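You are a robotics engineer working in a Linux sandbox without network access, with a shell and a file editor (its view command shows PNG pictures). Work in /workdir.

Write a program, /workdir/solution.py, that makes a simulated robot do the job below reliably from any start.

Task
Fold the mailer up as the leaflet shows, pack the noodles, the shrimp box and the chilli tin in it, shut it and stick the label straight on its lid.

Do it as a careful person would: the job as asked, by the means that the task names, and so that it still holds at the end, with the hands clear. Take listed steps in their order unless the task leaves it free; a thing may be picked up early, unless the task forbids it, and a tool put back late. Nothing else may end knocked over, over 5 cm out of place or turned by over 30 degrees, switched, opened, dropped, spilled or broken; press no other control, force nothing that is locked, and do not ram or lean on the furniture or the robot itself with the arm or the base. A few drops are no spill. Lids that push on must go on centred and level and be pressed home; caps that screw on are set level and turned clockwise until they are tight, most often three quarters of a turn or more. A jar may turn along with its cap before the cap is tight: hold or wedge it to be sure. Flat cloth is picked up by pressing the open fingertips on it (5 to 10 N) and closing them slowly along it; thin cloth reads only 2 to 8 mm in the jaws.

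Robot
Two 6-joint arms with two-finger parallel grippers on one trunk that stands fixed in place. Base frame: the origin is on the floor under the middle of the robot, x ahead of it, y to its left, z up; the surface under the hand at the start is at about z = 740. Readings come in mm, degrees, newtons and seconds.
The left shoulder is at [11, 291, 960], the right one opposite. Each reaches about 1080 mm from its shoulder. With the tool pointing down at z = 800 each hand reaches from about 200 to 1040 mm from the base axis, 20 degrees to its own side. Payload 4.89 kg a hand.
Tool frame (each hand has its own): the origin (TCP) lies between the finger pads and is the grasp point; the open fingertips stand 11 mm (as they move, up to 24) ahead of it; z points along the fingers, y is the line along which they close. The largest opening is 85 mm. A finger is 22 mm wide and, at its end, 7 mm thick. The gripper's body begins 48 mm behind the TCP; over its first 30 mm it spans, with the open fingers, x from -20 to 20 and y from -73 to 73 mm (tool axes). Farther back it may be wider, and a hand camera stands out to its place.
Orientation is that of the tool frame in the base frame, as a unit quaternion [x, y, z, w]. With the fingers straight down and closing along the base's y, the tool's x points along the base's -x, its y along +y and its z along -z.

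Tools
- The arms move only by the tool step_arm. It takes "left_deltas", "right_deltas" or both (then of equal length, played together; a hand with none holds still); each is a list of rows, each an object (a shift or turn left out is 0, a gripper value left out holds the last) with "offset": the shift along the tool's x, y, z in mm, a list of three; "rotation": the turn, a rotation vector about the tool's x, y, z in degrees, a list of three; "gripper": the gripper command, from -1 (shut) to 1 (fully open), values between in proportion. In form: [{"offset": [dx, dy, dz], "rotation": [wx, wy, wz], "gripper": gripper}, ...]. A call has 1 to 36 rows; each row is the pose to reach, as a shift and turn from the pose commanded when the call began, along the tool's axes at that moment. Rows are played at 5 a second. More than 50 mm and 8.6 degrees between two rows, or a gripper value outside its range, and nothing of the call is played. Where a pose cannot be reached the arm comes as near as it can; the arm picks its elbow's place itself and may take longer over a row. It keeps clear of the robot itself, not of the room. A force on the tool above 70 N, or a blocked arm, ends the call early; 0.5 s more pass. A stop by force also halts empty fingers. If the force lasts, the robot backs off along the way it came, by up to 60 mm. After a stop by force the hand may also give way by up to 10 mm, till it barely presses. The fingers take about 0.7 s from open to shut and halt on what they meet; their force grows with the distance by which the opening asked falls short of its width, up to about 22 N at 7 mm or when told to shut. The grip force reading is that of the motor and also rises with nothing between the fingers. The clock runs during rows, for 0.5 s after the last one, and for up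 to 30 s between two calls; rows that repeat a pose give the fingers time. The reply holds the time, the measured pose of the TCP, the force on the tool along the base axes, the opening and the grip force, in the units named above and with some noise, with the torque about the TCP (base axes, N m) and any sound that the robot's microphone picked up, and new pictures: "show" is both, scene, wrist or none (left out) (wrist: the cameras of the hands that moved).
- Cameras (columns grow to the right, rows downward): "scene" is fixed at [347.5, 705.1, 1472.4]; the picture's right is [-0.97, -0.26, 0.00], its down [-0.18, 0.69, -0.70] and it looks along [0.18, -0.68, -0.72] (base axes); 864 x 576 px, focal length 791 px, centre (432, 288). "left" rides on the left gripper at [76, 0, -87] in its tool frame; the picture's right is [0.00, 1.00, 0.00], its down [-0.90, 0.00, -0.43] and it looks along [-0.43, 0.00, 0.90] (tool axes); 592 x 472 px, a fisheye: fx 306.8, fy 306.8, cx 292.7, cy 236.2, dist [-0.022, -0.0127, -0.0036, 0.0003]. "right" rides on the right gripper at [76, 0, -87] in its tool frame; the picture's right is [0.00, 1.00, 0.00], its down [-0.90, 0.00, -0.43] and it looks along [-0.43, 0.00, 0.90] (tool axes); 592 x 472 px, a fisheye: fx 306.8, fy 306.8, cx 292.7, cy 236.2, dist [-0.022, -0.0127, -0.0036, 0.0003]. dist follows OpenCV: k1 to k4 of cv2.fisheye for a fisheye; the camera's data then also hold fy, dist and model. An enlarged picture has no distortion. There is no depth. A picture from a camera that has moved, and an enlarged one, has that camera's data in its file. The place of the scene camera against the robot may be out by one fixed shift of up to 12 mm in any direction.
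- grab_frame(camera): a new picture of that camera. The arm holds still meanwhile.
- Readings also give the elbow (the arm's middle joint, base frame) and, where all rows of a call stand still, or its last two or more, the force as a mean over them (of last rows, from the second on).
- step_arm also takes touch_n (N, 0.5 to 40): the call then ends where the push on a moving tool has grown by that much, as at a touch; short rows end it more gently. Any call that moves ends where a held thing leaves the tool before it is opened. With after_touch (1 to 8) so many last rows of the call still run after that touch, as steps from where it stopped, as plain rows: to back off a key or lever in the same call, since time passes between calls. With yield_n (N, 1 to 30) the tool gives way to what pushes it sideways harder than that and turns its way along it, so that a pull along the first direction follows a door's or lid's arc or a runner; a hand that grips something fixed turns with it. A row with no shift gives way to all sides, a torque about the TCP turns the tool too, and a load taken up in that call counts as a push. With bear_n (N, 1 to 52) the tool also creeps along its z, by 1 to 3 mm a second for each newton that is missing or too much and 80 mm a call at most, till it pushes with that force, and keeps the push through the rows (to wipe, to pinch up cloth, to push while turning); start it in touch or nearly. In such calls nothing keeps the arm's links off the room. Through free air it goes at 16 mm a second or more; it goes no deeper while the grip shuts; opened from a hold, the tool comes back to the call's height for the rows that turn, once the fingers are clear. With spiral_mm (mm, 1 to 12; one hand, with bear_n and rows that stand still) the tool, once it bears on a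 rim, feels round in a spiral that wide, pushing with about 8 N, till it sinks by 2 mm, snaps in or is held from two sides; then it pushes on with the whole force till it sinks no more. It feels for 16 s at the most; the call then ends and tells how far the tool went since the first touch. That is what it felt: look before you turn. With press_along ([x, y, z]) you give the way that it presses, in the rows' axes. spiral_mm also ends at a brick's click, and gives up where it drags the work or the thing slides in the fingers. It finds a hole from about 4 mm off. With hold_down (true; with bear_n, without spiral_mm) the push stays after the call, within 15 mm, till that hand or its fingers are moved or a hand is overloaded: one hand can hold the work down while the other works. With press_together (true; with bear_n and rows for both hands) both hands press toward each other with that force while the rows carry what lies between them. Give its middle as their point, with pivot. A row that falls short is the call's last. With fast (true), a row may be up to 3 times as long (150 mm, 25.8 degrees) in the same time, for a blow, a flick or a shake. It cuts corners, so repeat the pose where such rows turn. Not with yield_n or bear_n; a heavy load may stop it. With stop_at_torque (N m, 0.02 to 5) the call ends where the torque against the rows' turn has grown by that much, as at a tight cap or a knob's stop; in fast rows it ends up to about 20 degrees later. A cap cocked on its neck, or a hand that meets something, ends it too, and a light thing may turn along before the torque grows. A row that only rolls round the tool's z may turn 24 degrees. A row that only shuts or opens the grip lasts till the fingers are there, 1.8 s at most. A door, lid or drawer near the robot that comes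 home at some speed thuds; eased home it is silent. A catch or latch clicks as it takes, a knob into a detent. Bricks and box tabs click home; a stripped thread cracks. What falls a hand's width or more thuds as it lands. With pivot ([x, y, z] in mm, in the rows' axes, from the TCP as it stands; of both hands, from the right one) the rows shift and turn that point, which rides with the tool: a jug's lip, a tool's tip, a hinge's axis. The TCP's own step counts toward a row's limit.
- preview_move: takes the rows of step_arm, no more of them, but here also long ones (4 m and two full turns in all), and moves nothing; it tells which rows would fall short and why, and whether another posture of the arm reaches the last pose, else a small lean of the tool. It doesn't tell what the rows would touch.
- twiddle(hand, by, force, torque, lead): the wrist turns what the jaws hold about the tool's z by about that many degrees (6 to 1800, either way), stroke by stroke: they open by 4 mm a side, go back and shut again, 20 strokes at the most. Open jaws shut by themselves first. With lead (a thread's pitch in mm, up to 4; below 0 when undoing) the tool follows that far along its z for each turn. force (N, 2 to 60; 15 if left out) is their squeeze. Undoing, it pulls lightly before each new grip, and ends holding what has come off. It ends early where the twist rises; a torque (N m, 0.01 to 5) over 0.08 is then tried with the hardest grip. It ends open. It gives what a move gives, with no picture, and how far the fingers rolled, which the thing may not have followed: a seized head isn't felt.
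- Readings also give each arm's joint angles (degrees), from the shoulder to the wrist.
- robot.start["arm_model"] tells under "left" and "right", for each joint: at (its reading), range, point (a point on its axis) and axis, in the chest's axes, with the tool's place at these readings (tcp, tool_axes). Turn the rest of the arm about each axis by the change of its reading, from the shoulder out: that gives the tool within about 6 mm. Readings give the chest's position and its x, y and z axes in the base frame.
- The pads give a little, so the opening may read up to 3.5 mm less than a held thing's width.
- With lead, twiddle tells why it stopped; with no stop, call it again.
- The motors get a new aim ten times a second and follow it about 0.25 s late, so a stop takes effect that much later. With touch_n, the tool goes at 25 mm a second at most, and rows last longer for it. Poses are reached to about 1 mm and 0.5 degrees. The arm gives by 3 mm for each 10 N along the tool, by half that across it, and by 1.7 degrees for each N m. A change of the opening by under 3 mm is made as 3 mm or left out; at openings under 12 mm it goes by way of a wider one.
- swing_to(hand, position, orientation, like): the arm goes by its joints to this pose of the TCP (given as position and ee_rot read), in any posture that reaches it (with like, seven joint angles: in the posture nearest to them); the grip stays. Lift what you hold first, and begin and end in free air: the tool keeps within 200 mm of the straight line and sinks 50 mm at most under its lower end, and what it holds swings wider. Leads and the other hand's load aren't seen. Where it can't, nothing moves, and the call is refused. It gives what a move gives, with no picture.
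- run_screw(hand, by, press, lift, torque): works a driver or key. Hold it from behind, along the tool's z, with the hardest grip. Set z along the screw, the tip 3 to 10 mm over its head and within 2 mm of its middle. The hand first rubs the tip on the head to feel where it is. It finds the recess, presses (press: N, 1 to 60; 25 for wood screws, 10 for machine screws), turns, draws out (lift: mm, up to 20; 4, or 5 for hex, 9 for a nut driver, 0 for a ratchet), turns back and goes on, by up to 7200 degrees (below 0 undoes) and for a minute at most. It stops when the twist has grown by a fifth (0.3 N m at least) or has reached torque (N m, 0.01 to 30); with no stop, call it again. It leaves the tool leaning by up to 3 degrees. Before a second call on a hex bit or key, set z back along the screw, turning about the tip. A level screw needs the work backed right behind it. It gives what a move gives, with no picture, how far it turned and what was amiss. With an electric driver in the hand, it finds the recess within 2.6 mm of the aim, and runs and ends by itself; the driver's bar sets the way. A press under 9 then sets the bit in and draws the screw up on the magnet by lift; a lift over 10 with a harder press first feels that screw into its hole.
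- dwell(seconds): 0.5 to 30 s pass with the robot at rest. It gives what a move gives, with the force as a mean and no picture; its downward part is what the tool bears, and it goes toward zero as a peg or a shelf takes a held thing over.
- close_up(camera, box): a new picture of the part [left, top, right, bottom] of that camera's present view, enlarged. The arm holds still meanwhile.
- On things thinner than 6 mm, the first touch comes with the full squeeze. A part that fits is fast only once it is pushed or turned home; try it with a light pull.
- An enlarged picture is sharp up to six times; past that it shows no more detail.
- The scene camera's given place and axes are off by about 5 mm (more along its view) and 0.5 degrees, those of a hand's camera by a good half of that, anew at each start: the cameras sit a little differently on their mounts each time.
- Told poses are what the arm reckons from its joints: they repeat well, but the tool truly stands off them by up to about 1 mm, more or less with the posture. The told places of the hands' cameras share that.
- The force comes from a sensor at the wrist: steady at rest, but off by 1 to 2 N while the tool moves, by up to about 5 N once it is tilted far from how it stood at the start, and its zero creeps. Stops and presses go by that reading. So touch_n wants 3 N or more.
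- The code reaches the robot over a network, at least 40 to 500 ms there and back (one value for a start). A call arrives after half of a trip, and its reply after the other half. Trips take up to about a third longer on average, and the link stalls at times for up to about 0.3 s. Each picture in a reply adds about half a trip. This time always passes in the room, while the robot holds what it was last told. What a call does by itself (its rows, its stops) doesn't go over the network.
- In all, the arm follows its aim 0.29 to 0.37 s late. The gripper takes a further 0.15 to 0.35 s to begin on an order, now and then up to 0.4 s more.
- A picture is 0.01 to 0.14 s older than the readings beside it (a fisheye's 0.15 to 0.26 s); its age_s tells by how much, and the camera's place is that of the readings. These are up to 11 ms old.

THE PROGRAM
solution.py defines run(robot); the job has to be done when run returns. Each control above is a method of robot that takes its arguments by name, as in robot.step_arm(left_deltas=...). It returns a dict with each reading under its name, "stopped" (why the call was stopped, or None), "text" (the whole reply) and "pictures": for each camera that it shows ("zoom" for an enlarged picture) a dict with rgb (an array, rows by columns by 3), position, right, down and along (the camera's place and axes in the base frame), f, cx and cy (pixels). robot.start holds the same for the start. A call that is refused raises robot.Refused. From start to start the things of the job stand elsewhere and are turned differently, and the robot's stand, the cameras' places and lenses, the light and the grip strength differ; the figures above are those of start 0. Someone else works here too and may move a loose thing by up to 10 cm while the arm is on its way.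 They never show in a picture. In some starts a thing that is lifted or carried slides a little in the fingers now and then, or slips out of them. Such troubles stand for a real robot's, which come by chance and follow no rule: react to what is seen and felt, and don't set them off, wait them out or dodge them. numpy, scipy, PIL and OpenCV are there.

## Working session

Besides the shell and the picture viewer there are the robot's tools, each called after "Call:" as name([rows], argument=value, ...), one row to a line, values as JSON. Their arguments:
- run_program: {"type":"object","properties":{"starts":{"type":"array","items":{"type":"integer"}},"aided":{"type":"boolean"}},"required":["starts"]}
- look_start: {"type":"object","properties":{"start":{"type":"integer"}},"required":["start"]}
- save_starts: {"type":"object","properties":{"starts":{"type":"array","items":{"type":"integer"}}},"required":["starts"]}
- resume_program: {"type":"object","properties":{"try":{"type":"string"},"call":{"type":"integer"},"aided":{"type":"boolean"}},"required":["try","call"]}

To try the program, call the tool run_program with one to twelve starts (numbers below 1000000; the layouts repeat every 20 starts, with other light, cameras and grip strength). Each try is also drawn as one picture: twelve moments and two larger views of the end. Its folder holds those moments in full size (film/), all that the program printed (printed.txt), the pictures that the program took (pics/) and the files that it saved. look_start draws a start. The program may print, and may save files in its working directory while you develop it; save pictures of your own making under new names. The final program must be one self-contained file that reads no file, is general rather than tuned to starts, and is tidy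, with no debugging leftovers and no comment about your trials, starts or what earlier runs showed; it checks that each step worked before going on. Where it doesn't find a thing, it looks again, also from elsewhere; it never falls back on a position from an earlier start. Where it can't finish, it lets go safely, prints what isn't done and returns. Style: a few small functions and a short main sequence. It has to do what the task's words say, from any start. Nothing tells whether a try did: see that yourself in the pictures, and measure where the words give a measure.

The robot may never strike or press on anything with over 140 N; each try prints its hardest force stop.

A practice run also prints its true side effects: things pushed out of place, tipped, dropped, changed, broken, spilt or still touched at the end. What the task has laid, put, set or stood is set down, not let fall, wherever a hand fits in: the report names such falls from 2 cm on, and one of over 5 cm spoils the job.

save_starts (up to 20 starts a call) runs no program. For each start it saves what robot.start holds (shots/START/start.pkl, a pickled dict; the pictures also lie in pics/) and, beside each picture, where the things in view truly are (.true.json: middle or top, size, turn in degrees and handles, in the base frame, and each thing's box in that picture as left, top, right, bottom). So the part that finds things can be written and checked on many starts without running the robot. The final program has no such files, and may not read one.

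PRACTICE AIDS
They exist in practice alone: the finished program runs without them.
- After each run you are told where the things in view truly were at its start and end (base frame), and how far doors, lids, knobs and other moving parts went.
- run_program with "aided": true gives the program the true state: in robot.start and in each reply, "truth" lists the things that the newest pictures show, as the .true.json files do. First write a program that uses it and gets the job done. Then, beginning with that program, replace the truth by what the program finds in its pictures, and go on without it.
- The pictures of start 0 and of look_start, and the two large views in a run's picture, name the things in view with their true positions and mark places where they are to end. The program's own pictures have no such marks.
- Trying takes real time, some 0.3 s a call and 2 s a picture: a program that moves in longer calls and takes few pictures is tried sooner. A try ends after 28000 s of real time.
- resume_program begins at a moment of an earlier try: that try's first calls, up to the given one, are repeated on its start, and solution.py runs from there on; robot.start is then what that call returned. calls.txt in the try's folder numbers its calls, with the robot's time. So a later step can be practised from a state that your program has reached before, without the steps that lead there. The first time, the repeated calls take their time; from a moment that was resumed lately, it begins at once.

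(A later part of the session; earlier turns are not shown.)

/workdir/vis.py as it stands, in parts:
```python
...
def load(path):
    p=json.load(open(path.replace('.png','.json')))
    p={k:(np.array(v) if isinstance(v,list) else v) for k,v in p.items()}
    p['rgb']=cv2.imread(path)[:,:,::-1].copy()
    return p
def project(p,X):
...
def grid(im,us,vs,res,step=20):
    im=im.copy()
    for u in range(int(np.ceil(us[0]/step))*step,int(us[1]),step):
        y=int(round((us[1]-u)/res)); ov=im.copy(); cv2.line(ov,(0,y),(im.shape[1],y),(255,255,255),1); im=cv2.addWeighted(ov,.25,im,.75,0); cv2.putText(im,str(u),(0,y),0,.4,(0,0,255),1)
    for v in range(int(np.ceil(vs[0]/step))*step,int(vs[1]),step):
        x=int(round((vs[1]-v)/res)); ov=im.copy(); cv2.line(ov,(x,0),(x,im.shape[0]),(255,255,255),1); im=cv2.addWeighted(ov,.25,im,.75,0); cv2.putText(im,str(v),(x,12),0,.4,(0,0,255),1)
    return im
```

View /workdir/tmp/a.png

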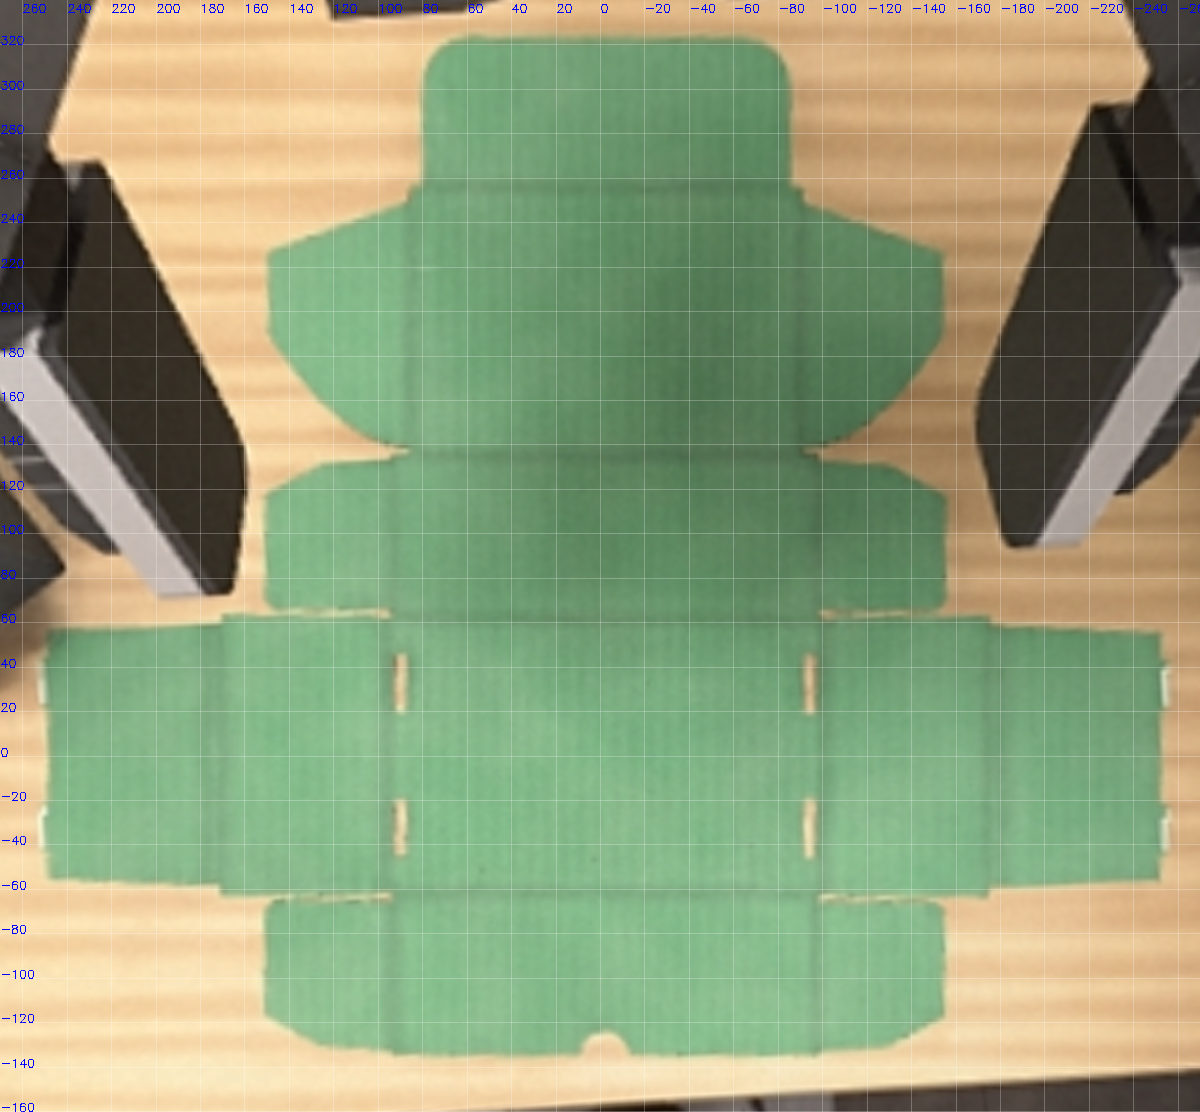

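View /workdir/tmp/b.png

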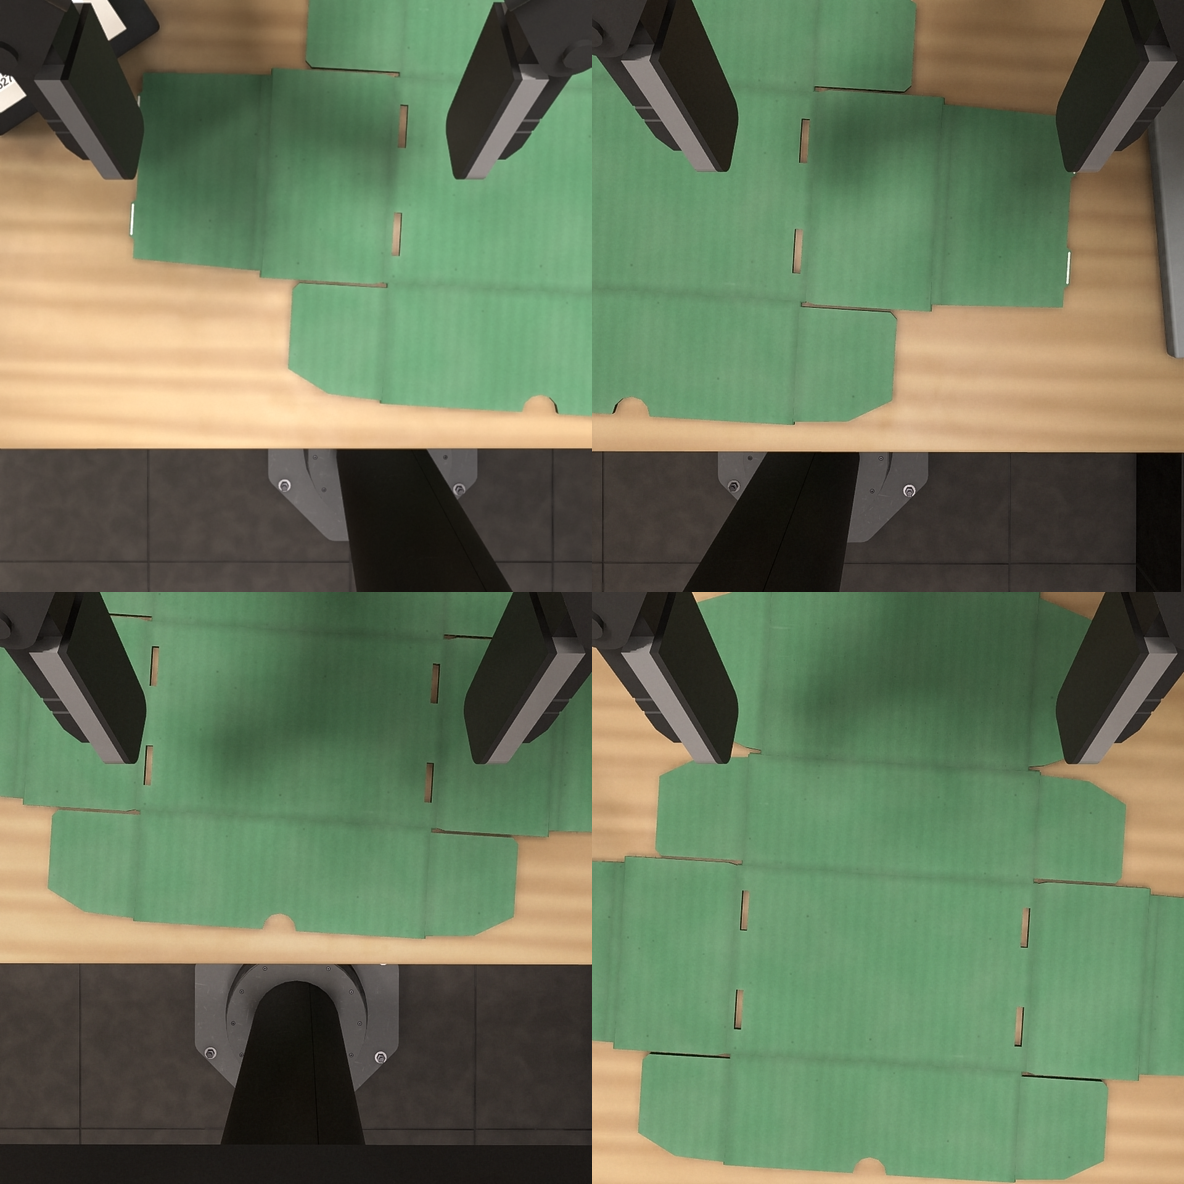

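View /workdir/tmp/c.png

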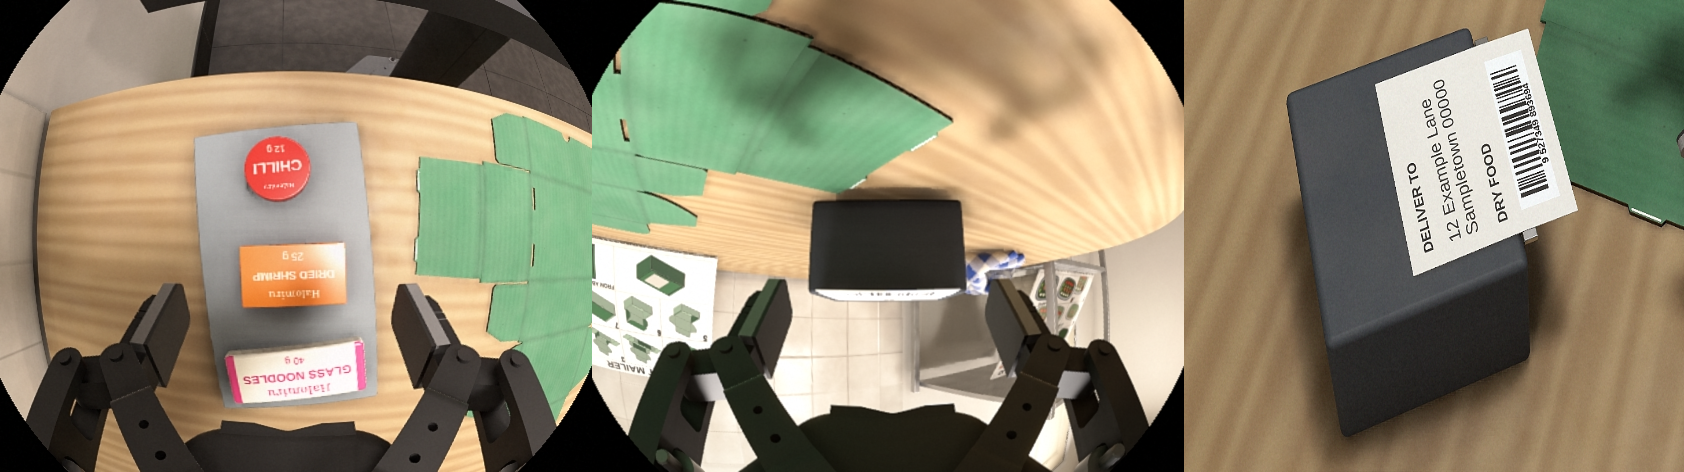

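```bash
cd /workdir; cat > lib0.py <<'EOF'
import json
import numpy as np
import cv2
from scipy.spatial.transform import Rotation as Rot, Slerp
np.set_printoptions(precision=1, suppress=True, linewidth=200)

def unit(v):
    v = np.asarray(v, float)
    return v / np.linalg.norm(v)

def rot(axis, deg):
    return Rot.from_rotvec(unit(axis) * np.radians(deg)).as_matrix()

X, Y, Z = np.eye(3)

def pose(p, R):
    T = np.eye(4); T[:3, :3] = R; T[:3, 3] = p
    return T

def axes(z, x):
    z = unit(z); x = unit(np.asarray(x, float) - z * np.dot(x, z))
    return np.column_stack([x, np.cross(z, x), z])

def blend(A, B, s):
    w = Rot.from_matrix(A[:3, :3].T @ B[:3, :3]).as_rotvec()
    return pose(A[:3, 3] + s * (B[:3, 3] - A[:3, 3]), A[:3, :3] @ Rot.from_rotvec(w * s).as_matrix())

def gap(A, B):
    return np.linalg.norm(A[:3, 3] - B[:3, 3]), np.degrees(Rot.from_matrix(A[:3, :3].T @ B[:3, :3]).magnitude())

class Bot:
    def __init__(s, robot):
        s.r = robot; s.truth = {}; s.cmd = {}; s.last = {}
        s.note(robot.start)
        if 'left_position' not in s.last: s.note(robot.dwell(seconds=0.5))
        for h in ('left', 'right'): s.cmd[h] = s.at(h)
    def note(s, r):
        s.last.update(r)
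        for t in r.get('truth', []) or []: s.truth[t['name']] = t
        return r
    def at(s, h):
        return pose(s.last[h + '_position'], Rot.from_quat(s.last[h + '_ee_rot']).as_matrix())
    def force(s, h): return np.array(s.last[h + '_contact_force'])
    def move(s, left=None, right=None, step=45, turn=8, grip=None, hold=0, **kw):
        paths = {h: (p if isinstance(p, list) else [p]) for h, p in (('left', left), ('right', right)) if p is not None}
        n = max(len(p) for p in paths.values())
        for h in paths: paths[h] = [s.cmd[h]] + paths[h] + [paths[h][-1]] * (n - len(paths[h]))
        rows = {h: [] for h in paths}
        for i in range(n):
            k = max(max(int(np.ceil(d / step - 1e-6)), int(np.ceil(a / turn - 1e-6)), 1) for d, a in (gap(p[i], p[i + 1]) for p in paths.values()))
            for h, p in paths.items(): rows[h] += [blend(p[i], p[i + 1], (j + 1) / k) for j in range(k)]
        for h in rows: rows[h] += [rows[h][-1]] * hold
        total = len(next(iter(rows.values())))
        for a in range(0, total, 36):
            args = {}
            for h in rows:
                inv = np.linalg.inv(s.cmd[h]); out = []
                for T in rows[h][a:a + 36]:
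                    D = inv @ T
                    row = {'offset': D[:3, 3].tolist(), 'rotation': np.degrees(Rot.from_matrix(D[:3, :3]).as_rotvec()).tolist()}
                    g = grip.get(h) if isinstance(grip, dict) else grip
                    if g is not None: row['gripper'] = float(np.clip(g / 42.5 - 1, -1, 1))
                    out.append(row)
                args[h + '_deltas'] = out
            r = s.note(s.r.step_arm(**args, **kw))
            for h in rows:
                s.cmd[h] = rows[h][a:a + 36][-1]
                d, an = gap(s.cmd[h], s.at(h))
                if r['stopped'] or 'bear_n' in kw or 'yield_n' in kw or d > 6 or an > 4:
                    if not r['stopped'] and 'bear_n' not in kw: print('  off', h, round(d, 1), round(an, 1), r['text'].split('chest axes')[-1][60:])
                    s.cmd[h] = s.at(h)
                elif np.linalg.norm(s.force(h)) < 1.5 and kw.get('sync'): s.cmd[h] = s.at(h)
            if r['stopped']:
                print('  stopped:', r['stopped']); break
        return r
    def go(s, h, p, **kw): return s.move(**{h: p}, **kw)
    def swing(s, h, T):
        r = s.note(s.r.swing_to(hand=h, position=T[:3, 3].tolist(), orientation=Rot.from_matrix(T[:3, :3]).as_quat().tolist()))
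        s.cmd[h] = T if gap(T, s.at(h))[0] < 3 else s.at(h)
        return r
    def look(s, cam): return s.note(s.r.grab_frame(camera=cam))['pictures'][cam]
    def zoom(s, cam, box): return s.note(s.r.close_up(camera=cam, box=box))['pictures']['zoom']
    def wait(s, t=0.5): return s.note(s.r.dwell(seconds=t))
    def angles(s, *keys):
        return {n[7:]: t['now'] for n, t in s.truth.items() if 'now' in t and (abs(t['now']) > 0.5 if not keys else any(k in n for k in keys))}
EOF
cat > exp.py <<'EOF'
def run(robot):
    b=Bot(robot)
    # left camera looks along -y at the right gripper
    Rl=axes([0,-np.cos(np.radians(25.5)),-np.sin(np.radians(25.5))*-1],[0,0,-1])
    Rl=axes([0,-np.cos(np.radians(25.5)),np.sin(np.radians(25.5))*-1],[0,0,-1])
    print(Rl@np.array([-.43,0,.9]))
    b.go('right',pose([560,-150,930],axes(-Z,Y)),grip=0)
    b.swing('left',pose([560,120,1000],Rl))
    for xd,g in ((Y,0),(-Y,0),(-Y,40),(-Y,85),(-X,85),(-X,0)):
        b.go('right',pose([560,-150,930],axes(-Z,xd)),grip=g,hold=4)
        b.zoom('left',[196,116,396,316])
        print(b.last['right_position'],b.last['right_ee_rot'],b.last['right_grip_width'])
    for g in (0,20,40,60,85):
        b.go('right',pose([720,-300,775],axes(-Z,-X)),grip=g,hold=4)
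        r=b.go('right',pose([720,-300,740],axes(-Z,-X)),touch_n=4,step=2)
        b.wait(); print(g,b.last['right_position'],b.force('right'),b.last['right_grip_width'])
    print(r['text'])
    b.go('right',pose([720,-300,800],axes(-Z,-X)))
EOF
cat > mk.sh <<'EOF'
#!/bin/bash
cat lib0.py "$@" > solution.py; python3 -m py_compile solution.py
EOF
chmod +x mk.sh; ./mk.sh exp.py
```

```text
(no output)
```

Call:
run_program(starts=[0])

```text
start 0: the program ran to its end; ended at 61 s after 30 calls; force stops 0; side effects: none; picture: runs/004_start0/film.png
truly, at the start (base frame, mm): mailer middle [443.0, -2.0, 741.0], turned -93.0 degrees; noodles middle [568.0, -365.0, 758.0], turned -83.0 degrees; mailer inside top [447.0, -2.0, 743.0], turned -93.0 degrees; shrimp box middle [480.0, -368.0, 758.0], turned -88.0 degrees; chilli tin middle [393.0, -381.0, 758.0], turned -85.0 degrees; label middle [519.0, 289.0, 815.0], turned -57.0 degrees; mailer left lid wing middle [644.0, 101.0, 741.0], turned to 0.0 degrees (shut 90.0, open 0.0); mailer lid middle [637.0, -14.0, 741.0], turned to -0.0 degrees (shut 90.0, open 0.0); mailer tuck flap middle [730.0, -19.0, 741.0], turned to -0.0 degrees (shut 90.0, open 0.0); mailer left back ear middle [547.0, 115.0, 741.0], turned to 0.0 degrees (shut 90.0, open 0.0); mailer back wall middle [541.0, -8.0, 741.0], turned to -0.0 degrees (shut 90.0, open 0.0); mailer right lid wing middle [630.0, -128.0, 741.0], turned to 0.0 degrees (shut 90.0, open 0.0); goods board middle [480.0, -373.0, 745.0], turned -85.0 degrees; mailer right back ear middle [532.0, -130.0, 741.0], turned to 0.0 degrees (shut 90.0, open 0.0); mailer left outer wall middle [451.0, 133.0, 741.0], turned to 0.0 degrees (shut 90.0,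 open 0.0); mailer left wall top middle [453.0, 172.0, 741.0], turned to 0.0 degrees (shut 90.0, open 0.0)
truly, at the end (base frame, mm): mailer middle [443.0, -2.0, 741.0], turned -93.0 degrees; noodles middle [568.0, -365.0, 758.0], turned -83.0 degrees; mailer inside top [447.0, -2.0, 743.0], turned -93.0 degrees; shrimp box middle [480.0, -368.0, 758.0], turned -88.0 degrees; chilli tin middle [393.0, -381.0, 758.0], turned -85.0 degrees; label middle [519.0, 289.0, 815.0], turned -57.0 degrees; mailer right lid wing middle [630.0, -128.0, 741.0], turned to 0.0 degrees (shut 90.0, open 0.0); goods board middle [480.0, -373.0, 745.0], turned -85.0 degrees; mailer left back ear middle [547.0, 115.0, 741.0], turned to 0.0 degrees (shut 90.0, open 0.0); mailer right back ear middle [532.0, -130.0, 741.0], turned to 0.0 degrees (shut 90.0, open 0.0); mailer left lid wing middle [644.0, 101.0, 741.0], turned to 0.0 degrees (shut 90.0, open 0.0); mailer left outer wall middle [451.0, 133.0, 741.0], turned to 0.0 degrees (shut 90.0, open 0.0); mailer left wall top middle [453.0, 172.0, 741.0], turned to 0.0 degrees (shut 90.0, open 0.0); mailer tuck flap middle [730.0, -19.0, 741.0], turned to -0.0 degrees (shut 90.0, open 0.0); mailer back wall middle [541.0, -8.0, 741.0], turned to -0.0 degrees (shut 90.0, open 0.0); mailer left inner wall middle [456.0, 212.0, 741.0], turned to 0.0 degrees (shut 90.0, open 0.0)
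truly, parts that move: mailer left lid wing turns from 90 (shut) to 0 (open) degrees: 0 at the start, 0 to 0 on the way, 0 at the end; mailer lid turns from 90 (shut) to 0 (open) degrees: -0 at the start, -0 to -0 on the way, -0 at the end; mailer tuck flap turns from 90 (shut) to 0 (open) degrees: -0 at the start, -0 to -0 on the way, -0 at the end; mailer left back ear turns from 90 (shut) to 0 (open) degrees: 0 at the start, 0 to 0 on the way, 0 at the end; mailer back wall turns from 90 (shut) to 0 (open) degrees: -0 at the start, -0 to -0 on the way, -0 at the end; mailer right lid wing turns from 90 (shut) to 0 (open) degrees: 0 at the start, 0 to 0 on the way, 0 at the end; mailer right back ear turns from 90 (shut) to 0 (open) degrees: 0 at the start, 0 to 0 on the way, 0 at the end; mailer left outer wall turns from 90 (shut) to 0 (open) degrees: 0 at the start, 0 to 0 on the way, 0 at the end
[ 0. -1.  0.]
[560.2, -150.0, 930.0] [0.706, 0.708, 0.001, 0.002] 0.0
[560.1, -149.7, 930.4] [-0.706, 0.708, 0.001, 0.002] 0.0
[560.1, -149.6, 930.4] [-0.706, 0.708, 0.001, 0.002] 40.0
[560.1, -149.6, 930.4] [-0.706, 0.708, 0.001, 0.002] 85.2
[560.0, -149.6, 930.1] [-0.002, 1.0, -0.001, 0.003] 85.2
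[560.0, -149.6, 930.1] [0.001, 1.0, -0.001, 0.003] 0.0
  stopped: stopped in row 8 (right hand): the force on the tool changed by as much as was asked; the commanded pose now lies on the row's line, as far along as the tool got
0 [720.2, -300.4, 763.8] [-0.2  0.   0. ] 0.0
  stopped: stopped in row 8 (right hand): the force on the tool changed by as much as was asked; the commanded pose now lies on the row's line, as far along as the tool got
20 [720.4, -299.6, 764.1] [-0.2  0.   0. ] 20.0
  stopped: stopped in row 8 (right hand): the force on the tool changed by as much as was asked; the commanded pose now lies on the row's line, as far along as the tool got
40 [719.6, -300.1, 762.9] [0.2 0.1 0.1] 40.0
  stopped: stopped in row 10 (right hand): the force on the tool changed by as much as was asked; the commanded pose now lies on the row's line, as far along as the tool got
60 [719.8, -299.9, 758.9] [0.  0.2 0.6] 60.0
  stopped: stopped in row 14 (right hand): the force on the tool changed by as much as was asked; the commanded pose now lies on the row's line, as far along as the tool got
85 [720.2, -300.1, 751.1] [-0.2 -0.4  0.3] 85.2
t: 58.3
left_position: [559.9, 119.8, 1000.0]
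left_ee_rot: [0.599, 0.598, -0.377, 0.377]
left_contact_force: [-2.1, 1.2, 0.2]
left_torque: [-0.13, -0.04, 0.19]
left_grip_width: 85.2
left_grasp_force: 0.0
left_joint angles: [-6.0, 12.1, 0.0, 117.4, 116.9, 26.3, -104.0]
left_elbow: [148.9, 422.0, 1376.1]
right_position: [720.2, -300.2, 751.1]
right_ee_rot: [0.001, 1.0, -0.001, 0.001]
right_contact_force: [0.0, -0.5, 0.2]
right_torque: [0.07, 0.0, 0.01]
right_grip_width: 85.2
right_grasp_force: 0.2
right_joint angles: [-1.2, 42.1, 0.0, 93.9, 136.1, 90.0, -1.1]
right_elbow: [345.0, -419.1, 1274.9]
right joints allow a turn about the tool's z of: [170.0, -170.0]
chest position: [0.0, 0.1, 960.0]
chest axes: [[1.0, 0.0, 0.0], [0.0, 1.0, 0.0], [0.0, 0.0, 1.0]]
stopped in row 14 (right hand): the force on the tool changed by as much as was asked; the commanded pose now lies on the row's line, as far along as the tool got
```

```bash
cd /workdir; python3 -c "
from vis import *
import glob
fs=sorted(glob.glob('runs/004_start0/pics/*zoom.png'))
ims=[]
for f in fs:
    p=load(f); res=0.5
    xs=np.arange(-130,130,res); zs=np.arange(250,-40,-res)
    Xg,Zg=np.meshgrid(xs,zs)
    P=np.stack([560-Xg,np.full(Xg.shape,-150.),930+Zg],-1)
    m=project(p,P).astype(np.float32)
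    im=cv2.remap(p['rgb'],m[...,0],m[...,1],cv2.INTER_CUBIC)
    im=(255*(im/255.)**0.55).astype(np.uint8)
    ims.append(grid(im,(-40,250),(-130,130),res))
print(p['position'])
cv2.imwrite('tmp/a.png',np.vstack([np.hstack(ims[1:4]),np.hstack([ims[0]]+ims[4:])])[:,:,::-1])
"
```

```text
[560.4 231.1 968.8]
```

View /workdir/tmp/a.png

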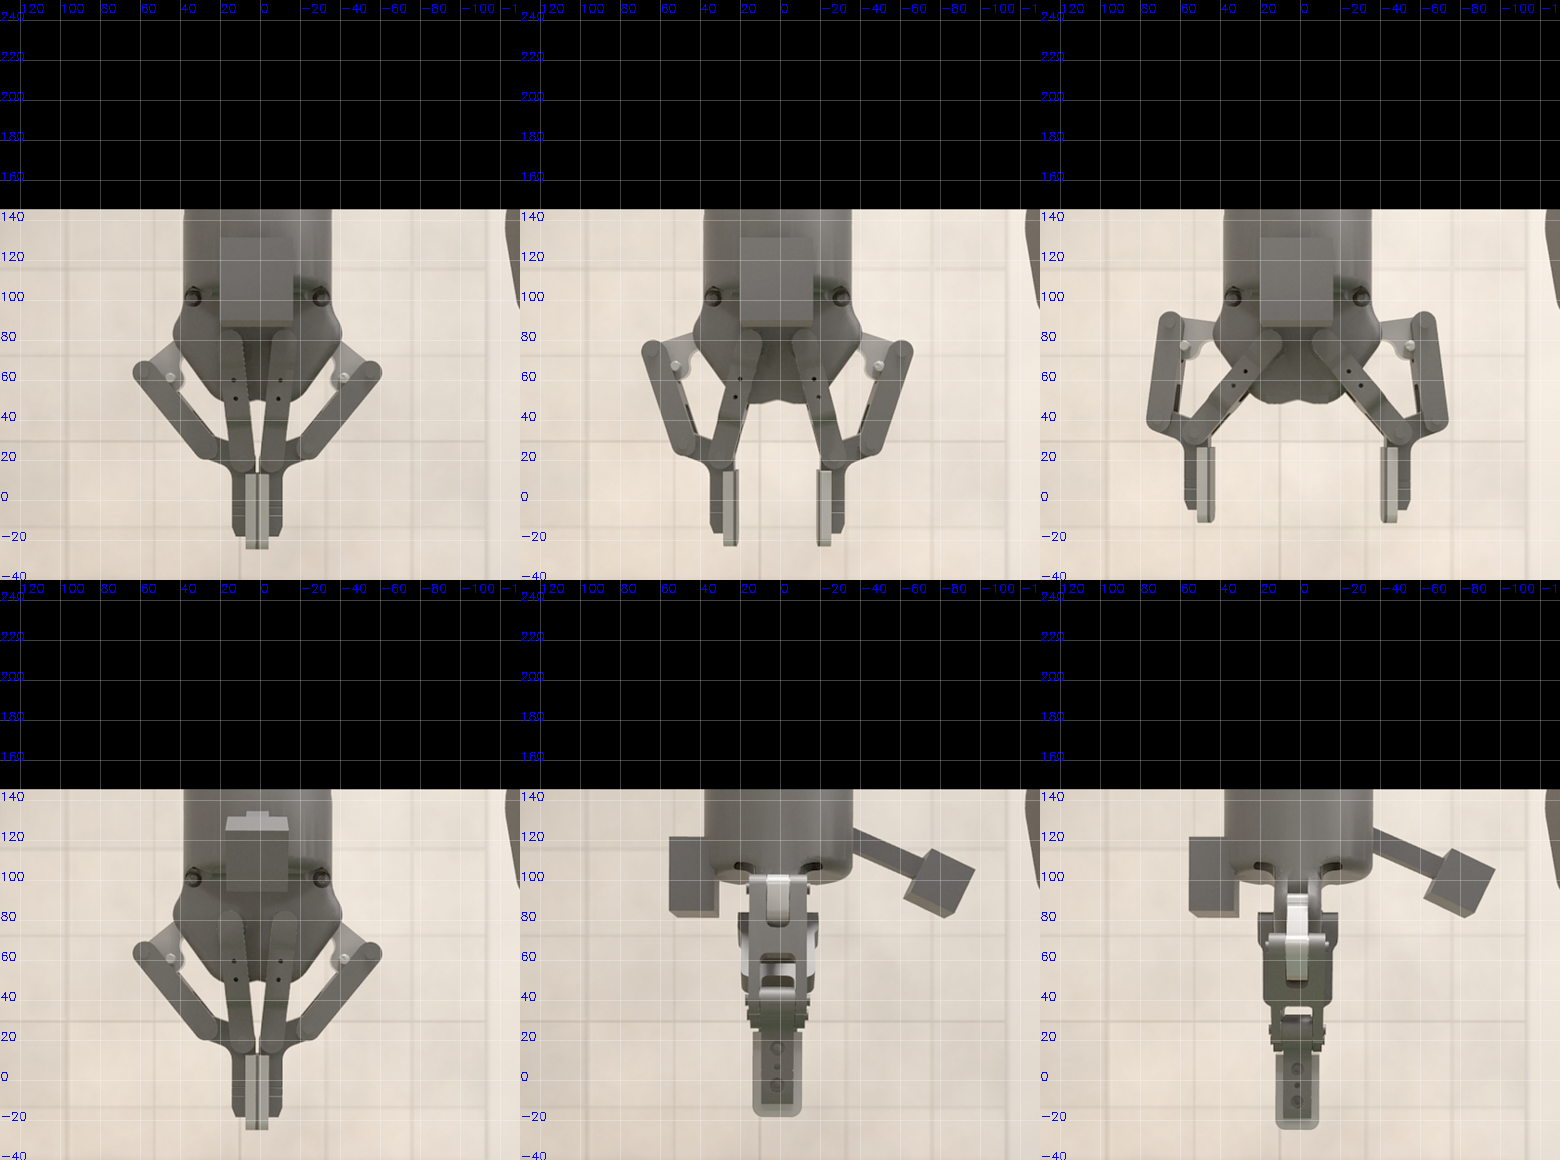

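```bash
cd /workdir; cat > common.py <<'EOF'
def frame(c,yaw): return pose([c[0],c[1],740.0],rot(Z,yaw))
def tip(B,p,zdir,xdir,off=(0,0,24)):
    R=axes(zdir,xdir); return B@pose(np.asarray(p,float)-R@np.asarray(off,float),R)
def lean(dirn,deg):
    "finger direction with the wrist leaning toward dirn"
    a=np.radians(deg); return -Z*np.cos(a)-unit(dirn)*np.sin(a)
def inb(B,b,h,off=(0,0,24)): return (np.linalg.inv(B)@b.at(h)@np.r_[off,1])[:3]
def fb(B,b,h): return B[:3,:3].T@b.force(h)
def tr(b):
    m=b.truth['mailer']; return m['centre'],m['yaw'],m['tilt'],b.angles()
EOF
cat > exp.py <<'EOF'
def run(robot):
    b=Bot(robot); B=frame((443,-2),-3.3)
    zl=lean(Y,25); zr=lean(-Y,0)
    b.move(left=tip(B,(10,60,120),zl,Y),right=tip(B,(-150,-60,120),zr,-X),grip=0)
    b.move(left=tip(B,(10,60,15),zl,Y),right=tip(B,(-150,-60,15),zr,-X))
    b.move(left=tip(B,(10,60,0),zl,Y),touch_n=4,step=3); print(inb(B,b,'left'))
    Rl=b.cmd['left'][:3,:3]
    r=b.move(left=b.cmd['left'],hold=8,bear_n=20,hold_down=True,press_along=(Rl.T@-Z).tolist()); print(r['text'][-300:],inb(B,b,'left'),fb(B,b,'left'))
    off=(-11,0,24)
    b.move(right=tip(B,(-139,-60,0.8),zr,-X,off),step=5)
    b.move(right=tip(B,(-128,-60,0.8),zr,-X,off),step=1,touch_n=3); b.wait()
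    p=inb(B,b,'right',off); print('touch',p,fb(B,b,'right'))
    r0=-61.3-p[0]-0.4
    for a in (0,5,10,20,30,40,50,60):
        t=np.radians(a)
        b.move(right=tip(B,(-61.3-r0*np.cos(t),-60,0.8+r0*np.sin(t)),zr,-X,off),step=3,hold=3)
        print(a,inb(B,b,'right',off),fb(B,b,'right'),fb(B,b,'left'))
    b.look('right'); print(tr(b))
    for u in (-85,-75,-63):
        b.move(right=tip(B,(u,-60,58),zr,-X,off),step=3,hold=3)
        print(u,inb(B,b,'right',off),fb(B,b,'right'),fb(B,b,'left'))
    b.look('right'); print(tr(b))
    b.move(right=tip(B,(-150,-60,58),zr,-X,off),step=10,hold=3)
    b.look('right'); print('released',tr(b))
    b.wait(20);b.look('right'); print('20s later',tr(b))
EOF
./mk.sh common.py exp.py
```

```text
(no output)
```

Call:
run_program(starts=[0], aided=true)

```text
start 0: the program ran to its end; ended at 66 s after 24 calls; force stops 0; side effects: kit box is still touched; picture: runs/005_start0/film.png
truly, at the start (base frame, mm): mailer middle [443.0, -2.0, 741.0], turned -93.0 degrees; noodles middle [568.0, -365.0, 758.0], turned -83.0 degrees; mailer inside top [447.0, -2.0, 743.0], turned -93.0 degrees; shrimp box middle [480.0, -368.0, 758.0], turned -88.0 degrees; chilli tin middle [393.0, -381.0, 758.0], turned -85.0 degrees; label middle [519.0, 289.0, 815.0], turned -57.0 degrees; mailer left lid wing middle [644.0, 101.0, 741.0], turned to 0.0 degrees (shut 90.0, open 0.0); mailer lid middle [637.0, -14.0, 741.0], turned to -0.0 degrees (shut 90.0, open 0.0); mailer tuck flap middle [730.0, -19.0, 741.0], turned to -0.0 degrees (shut 90.0, open 0.0); mailer left back ear middle [547.0, 115.0, 741.0], turned to 0.0 degrees (shut 90.0, open 0.0); mailer back wall middle [541.0, -8.0, 741.0], turned to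 -0.0 degrees (shut 90.0, open 0.0); mailer right lid wing middle [630.0, -128.0, 741.0], turned to 0.0 degrees (shut 90.0, open 0.0); goods board middle [480.0, -373.0, 745.0], turned -85.0 degrees; mailer right back ear middle [532.0, -130.0, 741.0], turned to 0.0 degrees (shut 90.0, open 0.0); mailer left outer wall middle [451.0, 133.0, 741.0], turned to 0.0 degrees (shut 90.0, open 0.0); mailer left wall top middle [453.0, 172.0, 741.0], turned to 0.0 degrees (shut 90.0, open 0.0)
truly, at the end (base frame, mm): mailer middle [444.0, -2.0, 741.0], turned -93.0 degrees; noodles middle [568.0, -365.0, 758.0], turned -83.0 degrees; mailer inside top [448.0, -2.0, 743.0], turned -93.0 degrees; shrimp box middle [480.0, -368.0, 758.0], turned -88.0 degrees; chilli tin middle [393.0, -381.0, 758.0], turned -85.0 degrees; label middle [519.0, 289.0, 815.0], turned -57.0 degrees; mailer left outer wall middle [451.0, 133.0, 741.0], turned to 0.0 degrees (shut 90.0, open 0.0); mailer left back ear middle [547.0, 115.0, 742.0], turned to 0.0 degrees (shut 90.0, open 0.0); mailer left wall top middle [454.0, 172.0, 742.0], turned to -0.0 degrees (shut 90.0, open 0.0); mailer back wall middle [542.0, -8.0, 741.0], turned to 0.0 degrees (shut 90.0, open 0.0); mailer front wall middle [346.0, 3.0, 742.0], turned to 0.1 degrees (shut 90.0, open 0.0); mailer right front ear middle [340.0, -119.0, 742.0], turned to 0.0 degrees (shut 90.0, open 0.0); mailer left front ear middle [354.0, 126.0, 742.0], turned to 0.0 degrees (shut 90.0, open 0.0); mailer left inner wall middle [456.0, 211.0, 742.0], turned to -0.0 degrees (shut 90.0, open 0.0); mailer left lid wing middle [645.0, 101.0, 742.0], turned to 0.0 degrees (shut 90.0, open 0.0); mailer right outer wall middle [436.0, -137.0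, 741.0], turned to -0.0 degrees (shut 90.0, open 0.0)
truly, parts that move: mailer left lid wing turns from 90 (shut) to 0 (open) degrees: 0 at the start, 0 to 0 on the way, 0 at the end; mailer lid turns from 90 (shut) to 0 (open) degrees: -0 at the start, -0 to -0 on the way, -0 at the end; mailer tuck flap turns from 90 (shut) to 0 (open) degrees: -0 at the start, -0 to -0 on the way, -0 at the end; mailer left back ear turns from 90 (shut) to 0 (open) degrees: 0 at the start, 0 to 0 on the way, 0 at the end; mailer back wall turns from 90 (shut) to 0 (open) degrees: -0 at the start, -0 to -0 on the way, 0 at the end; mailer right lid wing turns from 90 (shut) to 0 (open) degrees: 0 at the start, 0 to 0 on the way, 0 at the end; mailer right back ear turns from 90 (shut) to 0 (open) degrees: 0 at the start, 0 to 0 on the way, 0 at the end; mailer left outer wall turns from 90 (shut) to 0 (open) degrees: 0 at the start, 0 to 0 on the way, 0 at the end
  stopped: stopped in row 5 (left hand): the force on the tool changed by as much as was asked; the commanded pose now lies on the row's line, as far along as the tool got
[ 9.8 60.6  7.5]
h: 0.0
right_grasp_force: 12.0
right_joint angles: [39.9, 17.2, 0.0, 134.6, 151.8, 90.1, 43.4]
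right_elbow: [152.0, -334.0, 1366.1]
left joints allow a turn about the tool's z of: [90.0, -250.0]
chest position: [-0.3, 0.1, 960.0]
chest axes: [[1.0, 0.0, 0.0004], [0.0, 1.0, 0.0], [-0.0004, 0.0, 1.0]] [ 9.9 60.6  7.1] [-4.6  0.5 18.8]
  stopped: stopped in row 7 (right hand): the force on the tool changed by as much as was asked; the commanded pose now lies on the row's line, as far along as the tool got
touch [-134.5  -60.4    0.8] [-0.4  0.3  0. ]
0 [-133.9  -60.2    0.9] [-0.6  0.1  0.2] [-4.2  0.5 18.6]
5 [-133.2  -59.8    7.1] [-0.4 -0.  -0.4] [-5.5  0.9 21.3]
10 [-133.   -59.6   13.9] [ 0.1  0.1 -0.7] [-5.4  0.6 21.3]
20 [-129.8  -60.5   25.7] [-0.4  0.2 -0.4] [-5.4  0.9 21.3]
30 [-124.3  -59.5   36.6] [-0.2  0.1 -0.7] [-5.3  0.9 21.4]
40 [-116.7  -59.6   47.8] [-0.2 -0.2 -0.2] [-5.2  0.9 21.2]
50 [-107.6  -60.1   56.6] [-0.1 -0.1 -0.3] [-4.9  0.7 21.1]
60 [-97.8 -60.2  64. ] [-0.2  0.1 -0.3] [-5.   0.8 21. ]
([444.0, -2.0, 741.0], -93.0, 0, {})
-85 [-85.1 -59.7  58.3] [-0.8 -0.  -0.1] [-4.7  0.6 21.4]
-75 [-74.9 -59.6  58.2] [-0.1  0.1 -0.3] [-4.9  0.8 21.1]
-63 [-63.  -60.4  58.1] [-0.7 -0.  -0.5] [-4.8  0.6 21.1]
([444.0, -2.0, 741.0], -93.0, 0, {})
released ([444.0, -2.0, 741.0], -93.0, 0, {})
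20s later ([444.0, -2.0, 741.0], -93.0, 0, {})
```

```bash
cd /workdir; cat > exp.py <<'EOF'
def run(robot):
    b=Bot(robot); B=frame((443.5,-2),-3.3)
    zl=lean(Y,25); zr=lean(-Y,0)
    off=(-11,0,24)
    Rr=b.cmd['right'][:3,:3]; al=(Rr.T@B[:3,0]).tolist()
    r=b.move(right=b.cmd['right'],hold=5,bear_n=5,press_along=al); print('bear',inb(B,b,'right',off),fb(B,b,'right'),r['text'].split('chest axes')[-1][60:])
    p=inb(B,b,'right',off)
    for w in (4,10,20,30,40,50,58):
        p=inb(B,b,'right',off); u=-61.3-np.sqrt(73**2-w**2); u0=-61.3-np.sqrt(73**2-p[2]**2)
        b.move(right=tip(B,(p[0]+u-u0,-60,w),zr,-X,off),step=2,hold=2,bear_n=5,press_along=al)
        print(w,inb(B,b,'right',off),fb(B,b,'right'),fb(B,b,'left'))
        if w==20: b.look('right'); print(tr(b))
    b.look('right'); print(tr(b))
    for u in (-85,-75,-63):
        b.move(right=tip(B,(u,-60,58),zr,-X,off),step=3,hold=3)
        print(u,inb(B,b,'right',off),fb(B,b,'right'),fb(B,b,'left'))
    b.look('right'); print(tr(b))
    b.move(right=tip(B,(-150,-60,58),zr,-X,off),step=10,hold=3)
    b.look('right'); print('released',tr(b))
    b.wait(20);b.look('right'); print('20s later',tr(b))
EOF
./mk.sh common.py exp.py; cat runs/005_start0/calls.txt | head -8
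```

```text
1 3.2 s step_arm
2 4.7 s step_arm
3 6.4 s step_arm
4 9.1 s step_arm
5 10.6 s step_arm
6 12.9 s step_arm
7 14.2 s dwell
8 16.0 s step_arm
```

Call:
resume_program(try="005_start0", call=7, aided=true)

```text
start 0: the program ran to its end; ended at 68 s after 18 calls; force stops 0; side effects: kit box is still touched; picture: runs/006_start0/film.png
truly, at the start (base frame, mm): mailer middle [443.0, -2.0, 741.0], turned -93.0 degrees; noodles middle [568.0, -365.0, 758.0], turned -83.0 degrees; mailer inside top [447.0, -2.0, 743.0], turned -93.0 degrees; shrimp box middle [480.0, -368.0, 758.0], turned -88.0 degrees; chilli tin middle [393.0, -381.0, 758.0], turned -85.0 degrees; label middle [519.0, 289.0, 815.0], turned -57.0 degrees; mailer left lid wing middle [644.0, 101.0, 741.0], turned to 0.0 degrees (shut 90.0, open 0.0); mailer lid middle [637.0, -14.0, 741.0], turned to -0.0 degrees (shut 90.0, open 0.0); mailer tuck flap middle [730.0, -19.0, 741.0], turned to -0.0 degrees (shut 90.0, open 0.0); mailer left back ear middle [547.0, 115.0, 741.0], turned to 0.0 degrees (shut 90.0, open 0.0); mailer back wall middle [541.0, -8.0, 741.0], turned to -0.0 degrees (shut 90.0, open 0.0); mailer right lid wing middle [630.0, -128.0, 741.0], turned to 0.0 degrees (shut 90.0, open 0.0); goods board middle [480.0, -373.0, 745.0], turned -85.0 degrees; mailer right back ear middle [532.0, -130.0, 741.0], turned to 0.0 degrees (shut 90.0, open 0.0); mailer left outer wall middle [451.0, 133.0, 741.0], turned to 0.0 degrees (shut 90.0, open 0.0); mailer left wall top middle [453.0, 172.0, 741.0], turned to 0.0 degrees (shut 90.0, open 0.0)
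truly, at the end (base frame, mm): mailer middle [445.0, -2.0, 741.0], turned -92.0 degrees; noodles middle [568.0, -365.0, 758.0], turned -83.0 degrees; mailer inside top [449.0, -3.0, 743.0], turned -92.0 degrees; shrimp box middle [480.0, -368.0, 758.0], turned -88.0 degrees; chilli tin middle [393.0, -381.0, 758.0], turned -85.0 degrees; label middle [519.0, 289.0, 815.0], turned -57.0 degrees; mailer left outer wall middle [451.0, 132.0, 742.0], turned to 0.0 degrees (shut 90.0, open 0.0); mailer left back ear middle [547.0, 116.0, 742.0], turned to 0.0 degrees (shut 90.0, open 0.0); mailer left wall top middle [453.0, 172.0, 742.0], turned to -0.0 degrees (shut 90.0, open 0.0); mailer back wall middle [544.0, -7.0, 741.0], turned to 0.0 degrees (shut 90.0, open 0.0); mailer front wall middle [348.0, 2.0, 742.0], turned to 0.8 degrees (shut 90.0, open 0.0); mailer left front ear middle [354.0, 124.0, 742.0], turned to 0.0 degrees (shut 90.0, open 0.0); mailer right front ear middle [344.0, -121.0, 742.0], turned to 0.0 degrees (shut 90.0, open 0.0); mailer left inner wall middle [455.0, 212.0, 742.0], turned to -0.0 degrees (shut 90.0, open 0.0); mailer left lid wing middle [645.0, 104.0, 742.0], turned to 0.0 degrees (shut 90.0, open 0.0); mailer right outer wall middle [440.0, -137.0, 742.0], turned to 0.0 degrees (shut 90.0, open 0.0)
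truly, parts that move: mailer left lid wing turns from 90 (shut) to 0 (open) degrees: 0 at the start, 0 to 0 on the way, 0 at the end; mailer lid turns from 90 (shut) to 0 (open) degrees: -0 at the start, -0 to -0 on the way, -0 at the end; mailer tuck flap turns from 90 (shut) to 0 (open) degrees: -0 at the start, -0 to -0 on the way, -0 at the end; mailer left back ear turns from 90 (shut) to 0 (open) degrees: 0 at the start, 0 to 0 on the way, 0 at the end; mailer back wall turns from 90 (shut) to 0 (open) degrees: -0 at the start, -0 to -0 on the way, 0 at the end; mailer right lid wing turns from 90 (shut) to 0 (open) degrees: 0 at the start, 0 to 0 on the way, 0 at the end; mailer right back ear turns from 90 (shut) to 0 (open) degrees: 0 at the start, 0 to 0 on the way, 0 at the end; mailer left outer wall turns from 90 (shut) to 0 (open) degrees: 0 at the start, 0 to 0 on the way, 0 at the end
bear [-133.2  -60.8    1.2] [-4.4 -1.4  0.4] 
4 [-132.4  -60.2    2.9] [-3.5 -0.3 -0.1] [-4.1  1.  20.9]
10 [-125.5  -59.6   10.6] [-0.4  0.2 -0.4] [-3.8  1.4 21.2]
20 [-114.   -60.    20.1] [-0.1  0.2 -0.3] [-3.5  1.3 20.6]
([445.0, -2.0, 741.0], -92.0, 0, {'front wall': 0.9})
30 [-101.8  -59.9   30.1] [-0.6  0.4 -0.4] [-3.6  1.1 21.1]
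40 [-85.9 -60.3  40. ] [-0.2 -0.1 -0.1] [-3.8  1.2 20.6]
50 [-68.3 -59.6  49.8] [-0.7  0.2  0. ] [-3.5  1.2 21. ]
58 [-47.8 -59.8  58.2] [-0.5 -0.  -0.3] [-3.6  1.4 20.5]
([445.0, -2.0, 741.0], -92.0, 0, {'front wall': 0.8})
-85 [-85.  -60.1  57.9] [ 0.4 -0.1 -0.3] [-3.6  1.  20.4]
-75 [-75.  -60.2  57.3] [-0.6  0.3 -0.5] [-3.   0.8 20.6]
-63 [-63.2 -59.6  57.4] [-0.4  0.4 -0.4] [-3.2  1.1 20.7]
([445.0, -2.0, 741.0], -92.0, 0, {'front wall': 0.8})
released ([445.0, -2.0, 741.0], -92.0, 0, {'front wall': 0.8})
20s later ([445.0, -2.0, 741.0], -92.0, 0, {'front wall': 0.8})
```

```bash
cd /workdir; cat > exp.py <<'EOF'
def run(robot):
    b=Bot(robot); B=frame((443,-2),-3.3)
    zl=lean(X,25)
    lo=(0,0,11)
    b.move(left=tip(B,(20,10,120),zl,X,lo),right=tip(B,(-160,-30,120),-Z,-X),grip={'left':85,'right':0})
    b.move(left=tip(B,(20,10,15),zl,X,lo),right=tip(B,(-160,-30,15),-Z,-X))
    b.move(left=tip(B,(20,10,0),zl,X,lo),touch_n=4,step=3); print(inb(B,b,'left',lo))
    Rl=b.cmd['left'][:3,:3]
    r=b.move(left=b.cmd['left'],hold=8,bear_n=25,hold_down=True,press_along=(Rl.T@-Z).tolist()); print(inb(B,b,'left',lo),fb(B,b,'left'))
    b.look('left')
    for name,zr,xd,off,w0,push,step in (('side',-Z,-X,(-11,0,24),0.0,1.5,8),('side slow',-Z,-X,(-11,0,24),0.0,1.5,1),('side hard',-Z,-X,(-11,0,24),0.0,3,4),
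                                  ('tilt3',lean(-X,2),-X,(-11,0,24),0.5,2,4),('back',-Z,-Y,(0,-7,24),0.0,2,4),('back tilt',lean(-X,6),-Y,(0,-7,24),1.3,2,4)):
        R=axes(zr,xd)
        if (R@np.array(off))[0]<0: off=(off[0],-off[1],off[2])
        b.move(right=tip(B,(-140,-30,12),zr,xd,off))
        b.move(right=tip(B,(-139,-30,w0),zr,xd,off),step=5,hold=2); print(name,inb(B,b,'right',off),fb(B,b,'right'))
        b.move(right=tip(B,(-126,-30,w0),zr,xd,off),step=1,touch_n=3)
        p=inb(B,b,'right',off)
        b.move(right=tip(B,(p[0]+push,-30,w0),zr,xd,off),hold=2); print(' push',p,inb(B,b,'right',off),fb(B,b,'right'))
        b.move(right=tip(B,(p[0]+push+0.7,-30,w0+10),zr,xd,off),step=step,hold=2); print(' lift',inb(B,b,'right',off),fb(B,b,'right'))
        b.look('left'); print(' ',tr(b))
        if b.truth['mailer front wall']['now']>5: break
EOF
./mk.sh common.py exp.py; sed -i "s/print('  stopped:', r\['stopped'\]); break/print('  stopped:', r['stopped'][:90]) if 'as was asked' not in r['stopped'] else None; break/" lib0.py; ./mk.sh common.py exp.py
```

```text
(no output)
```

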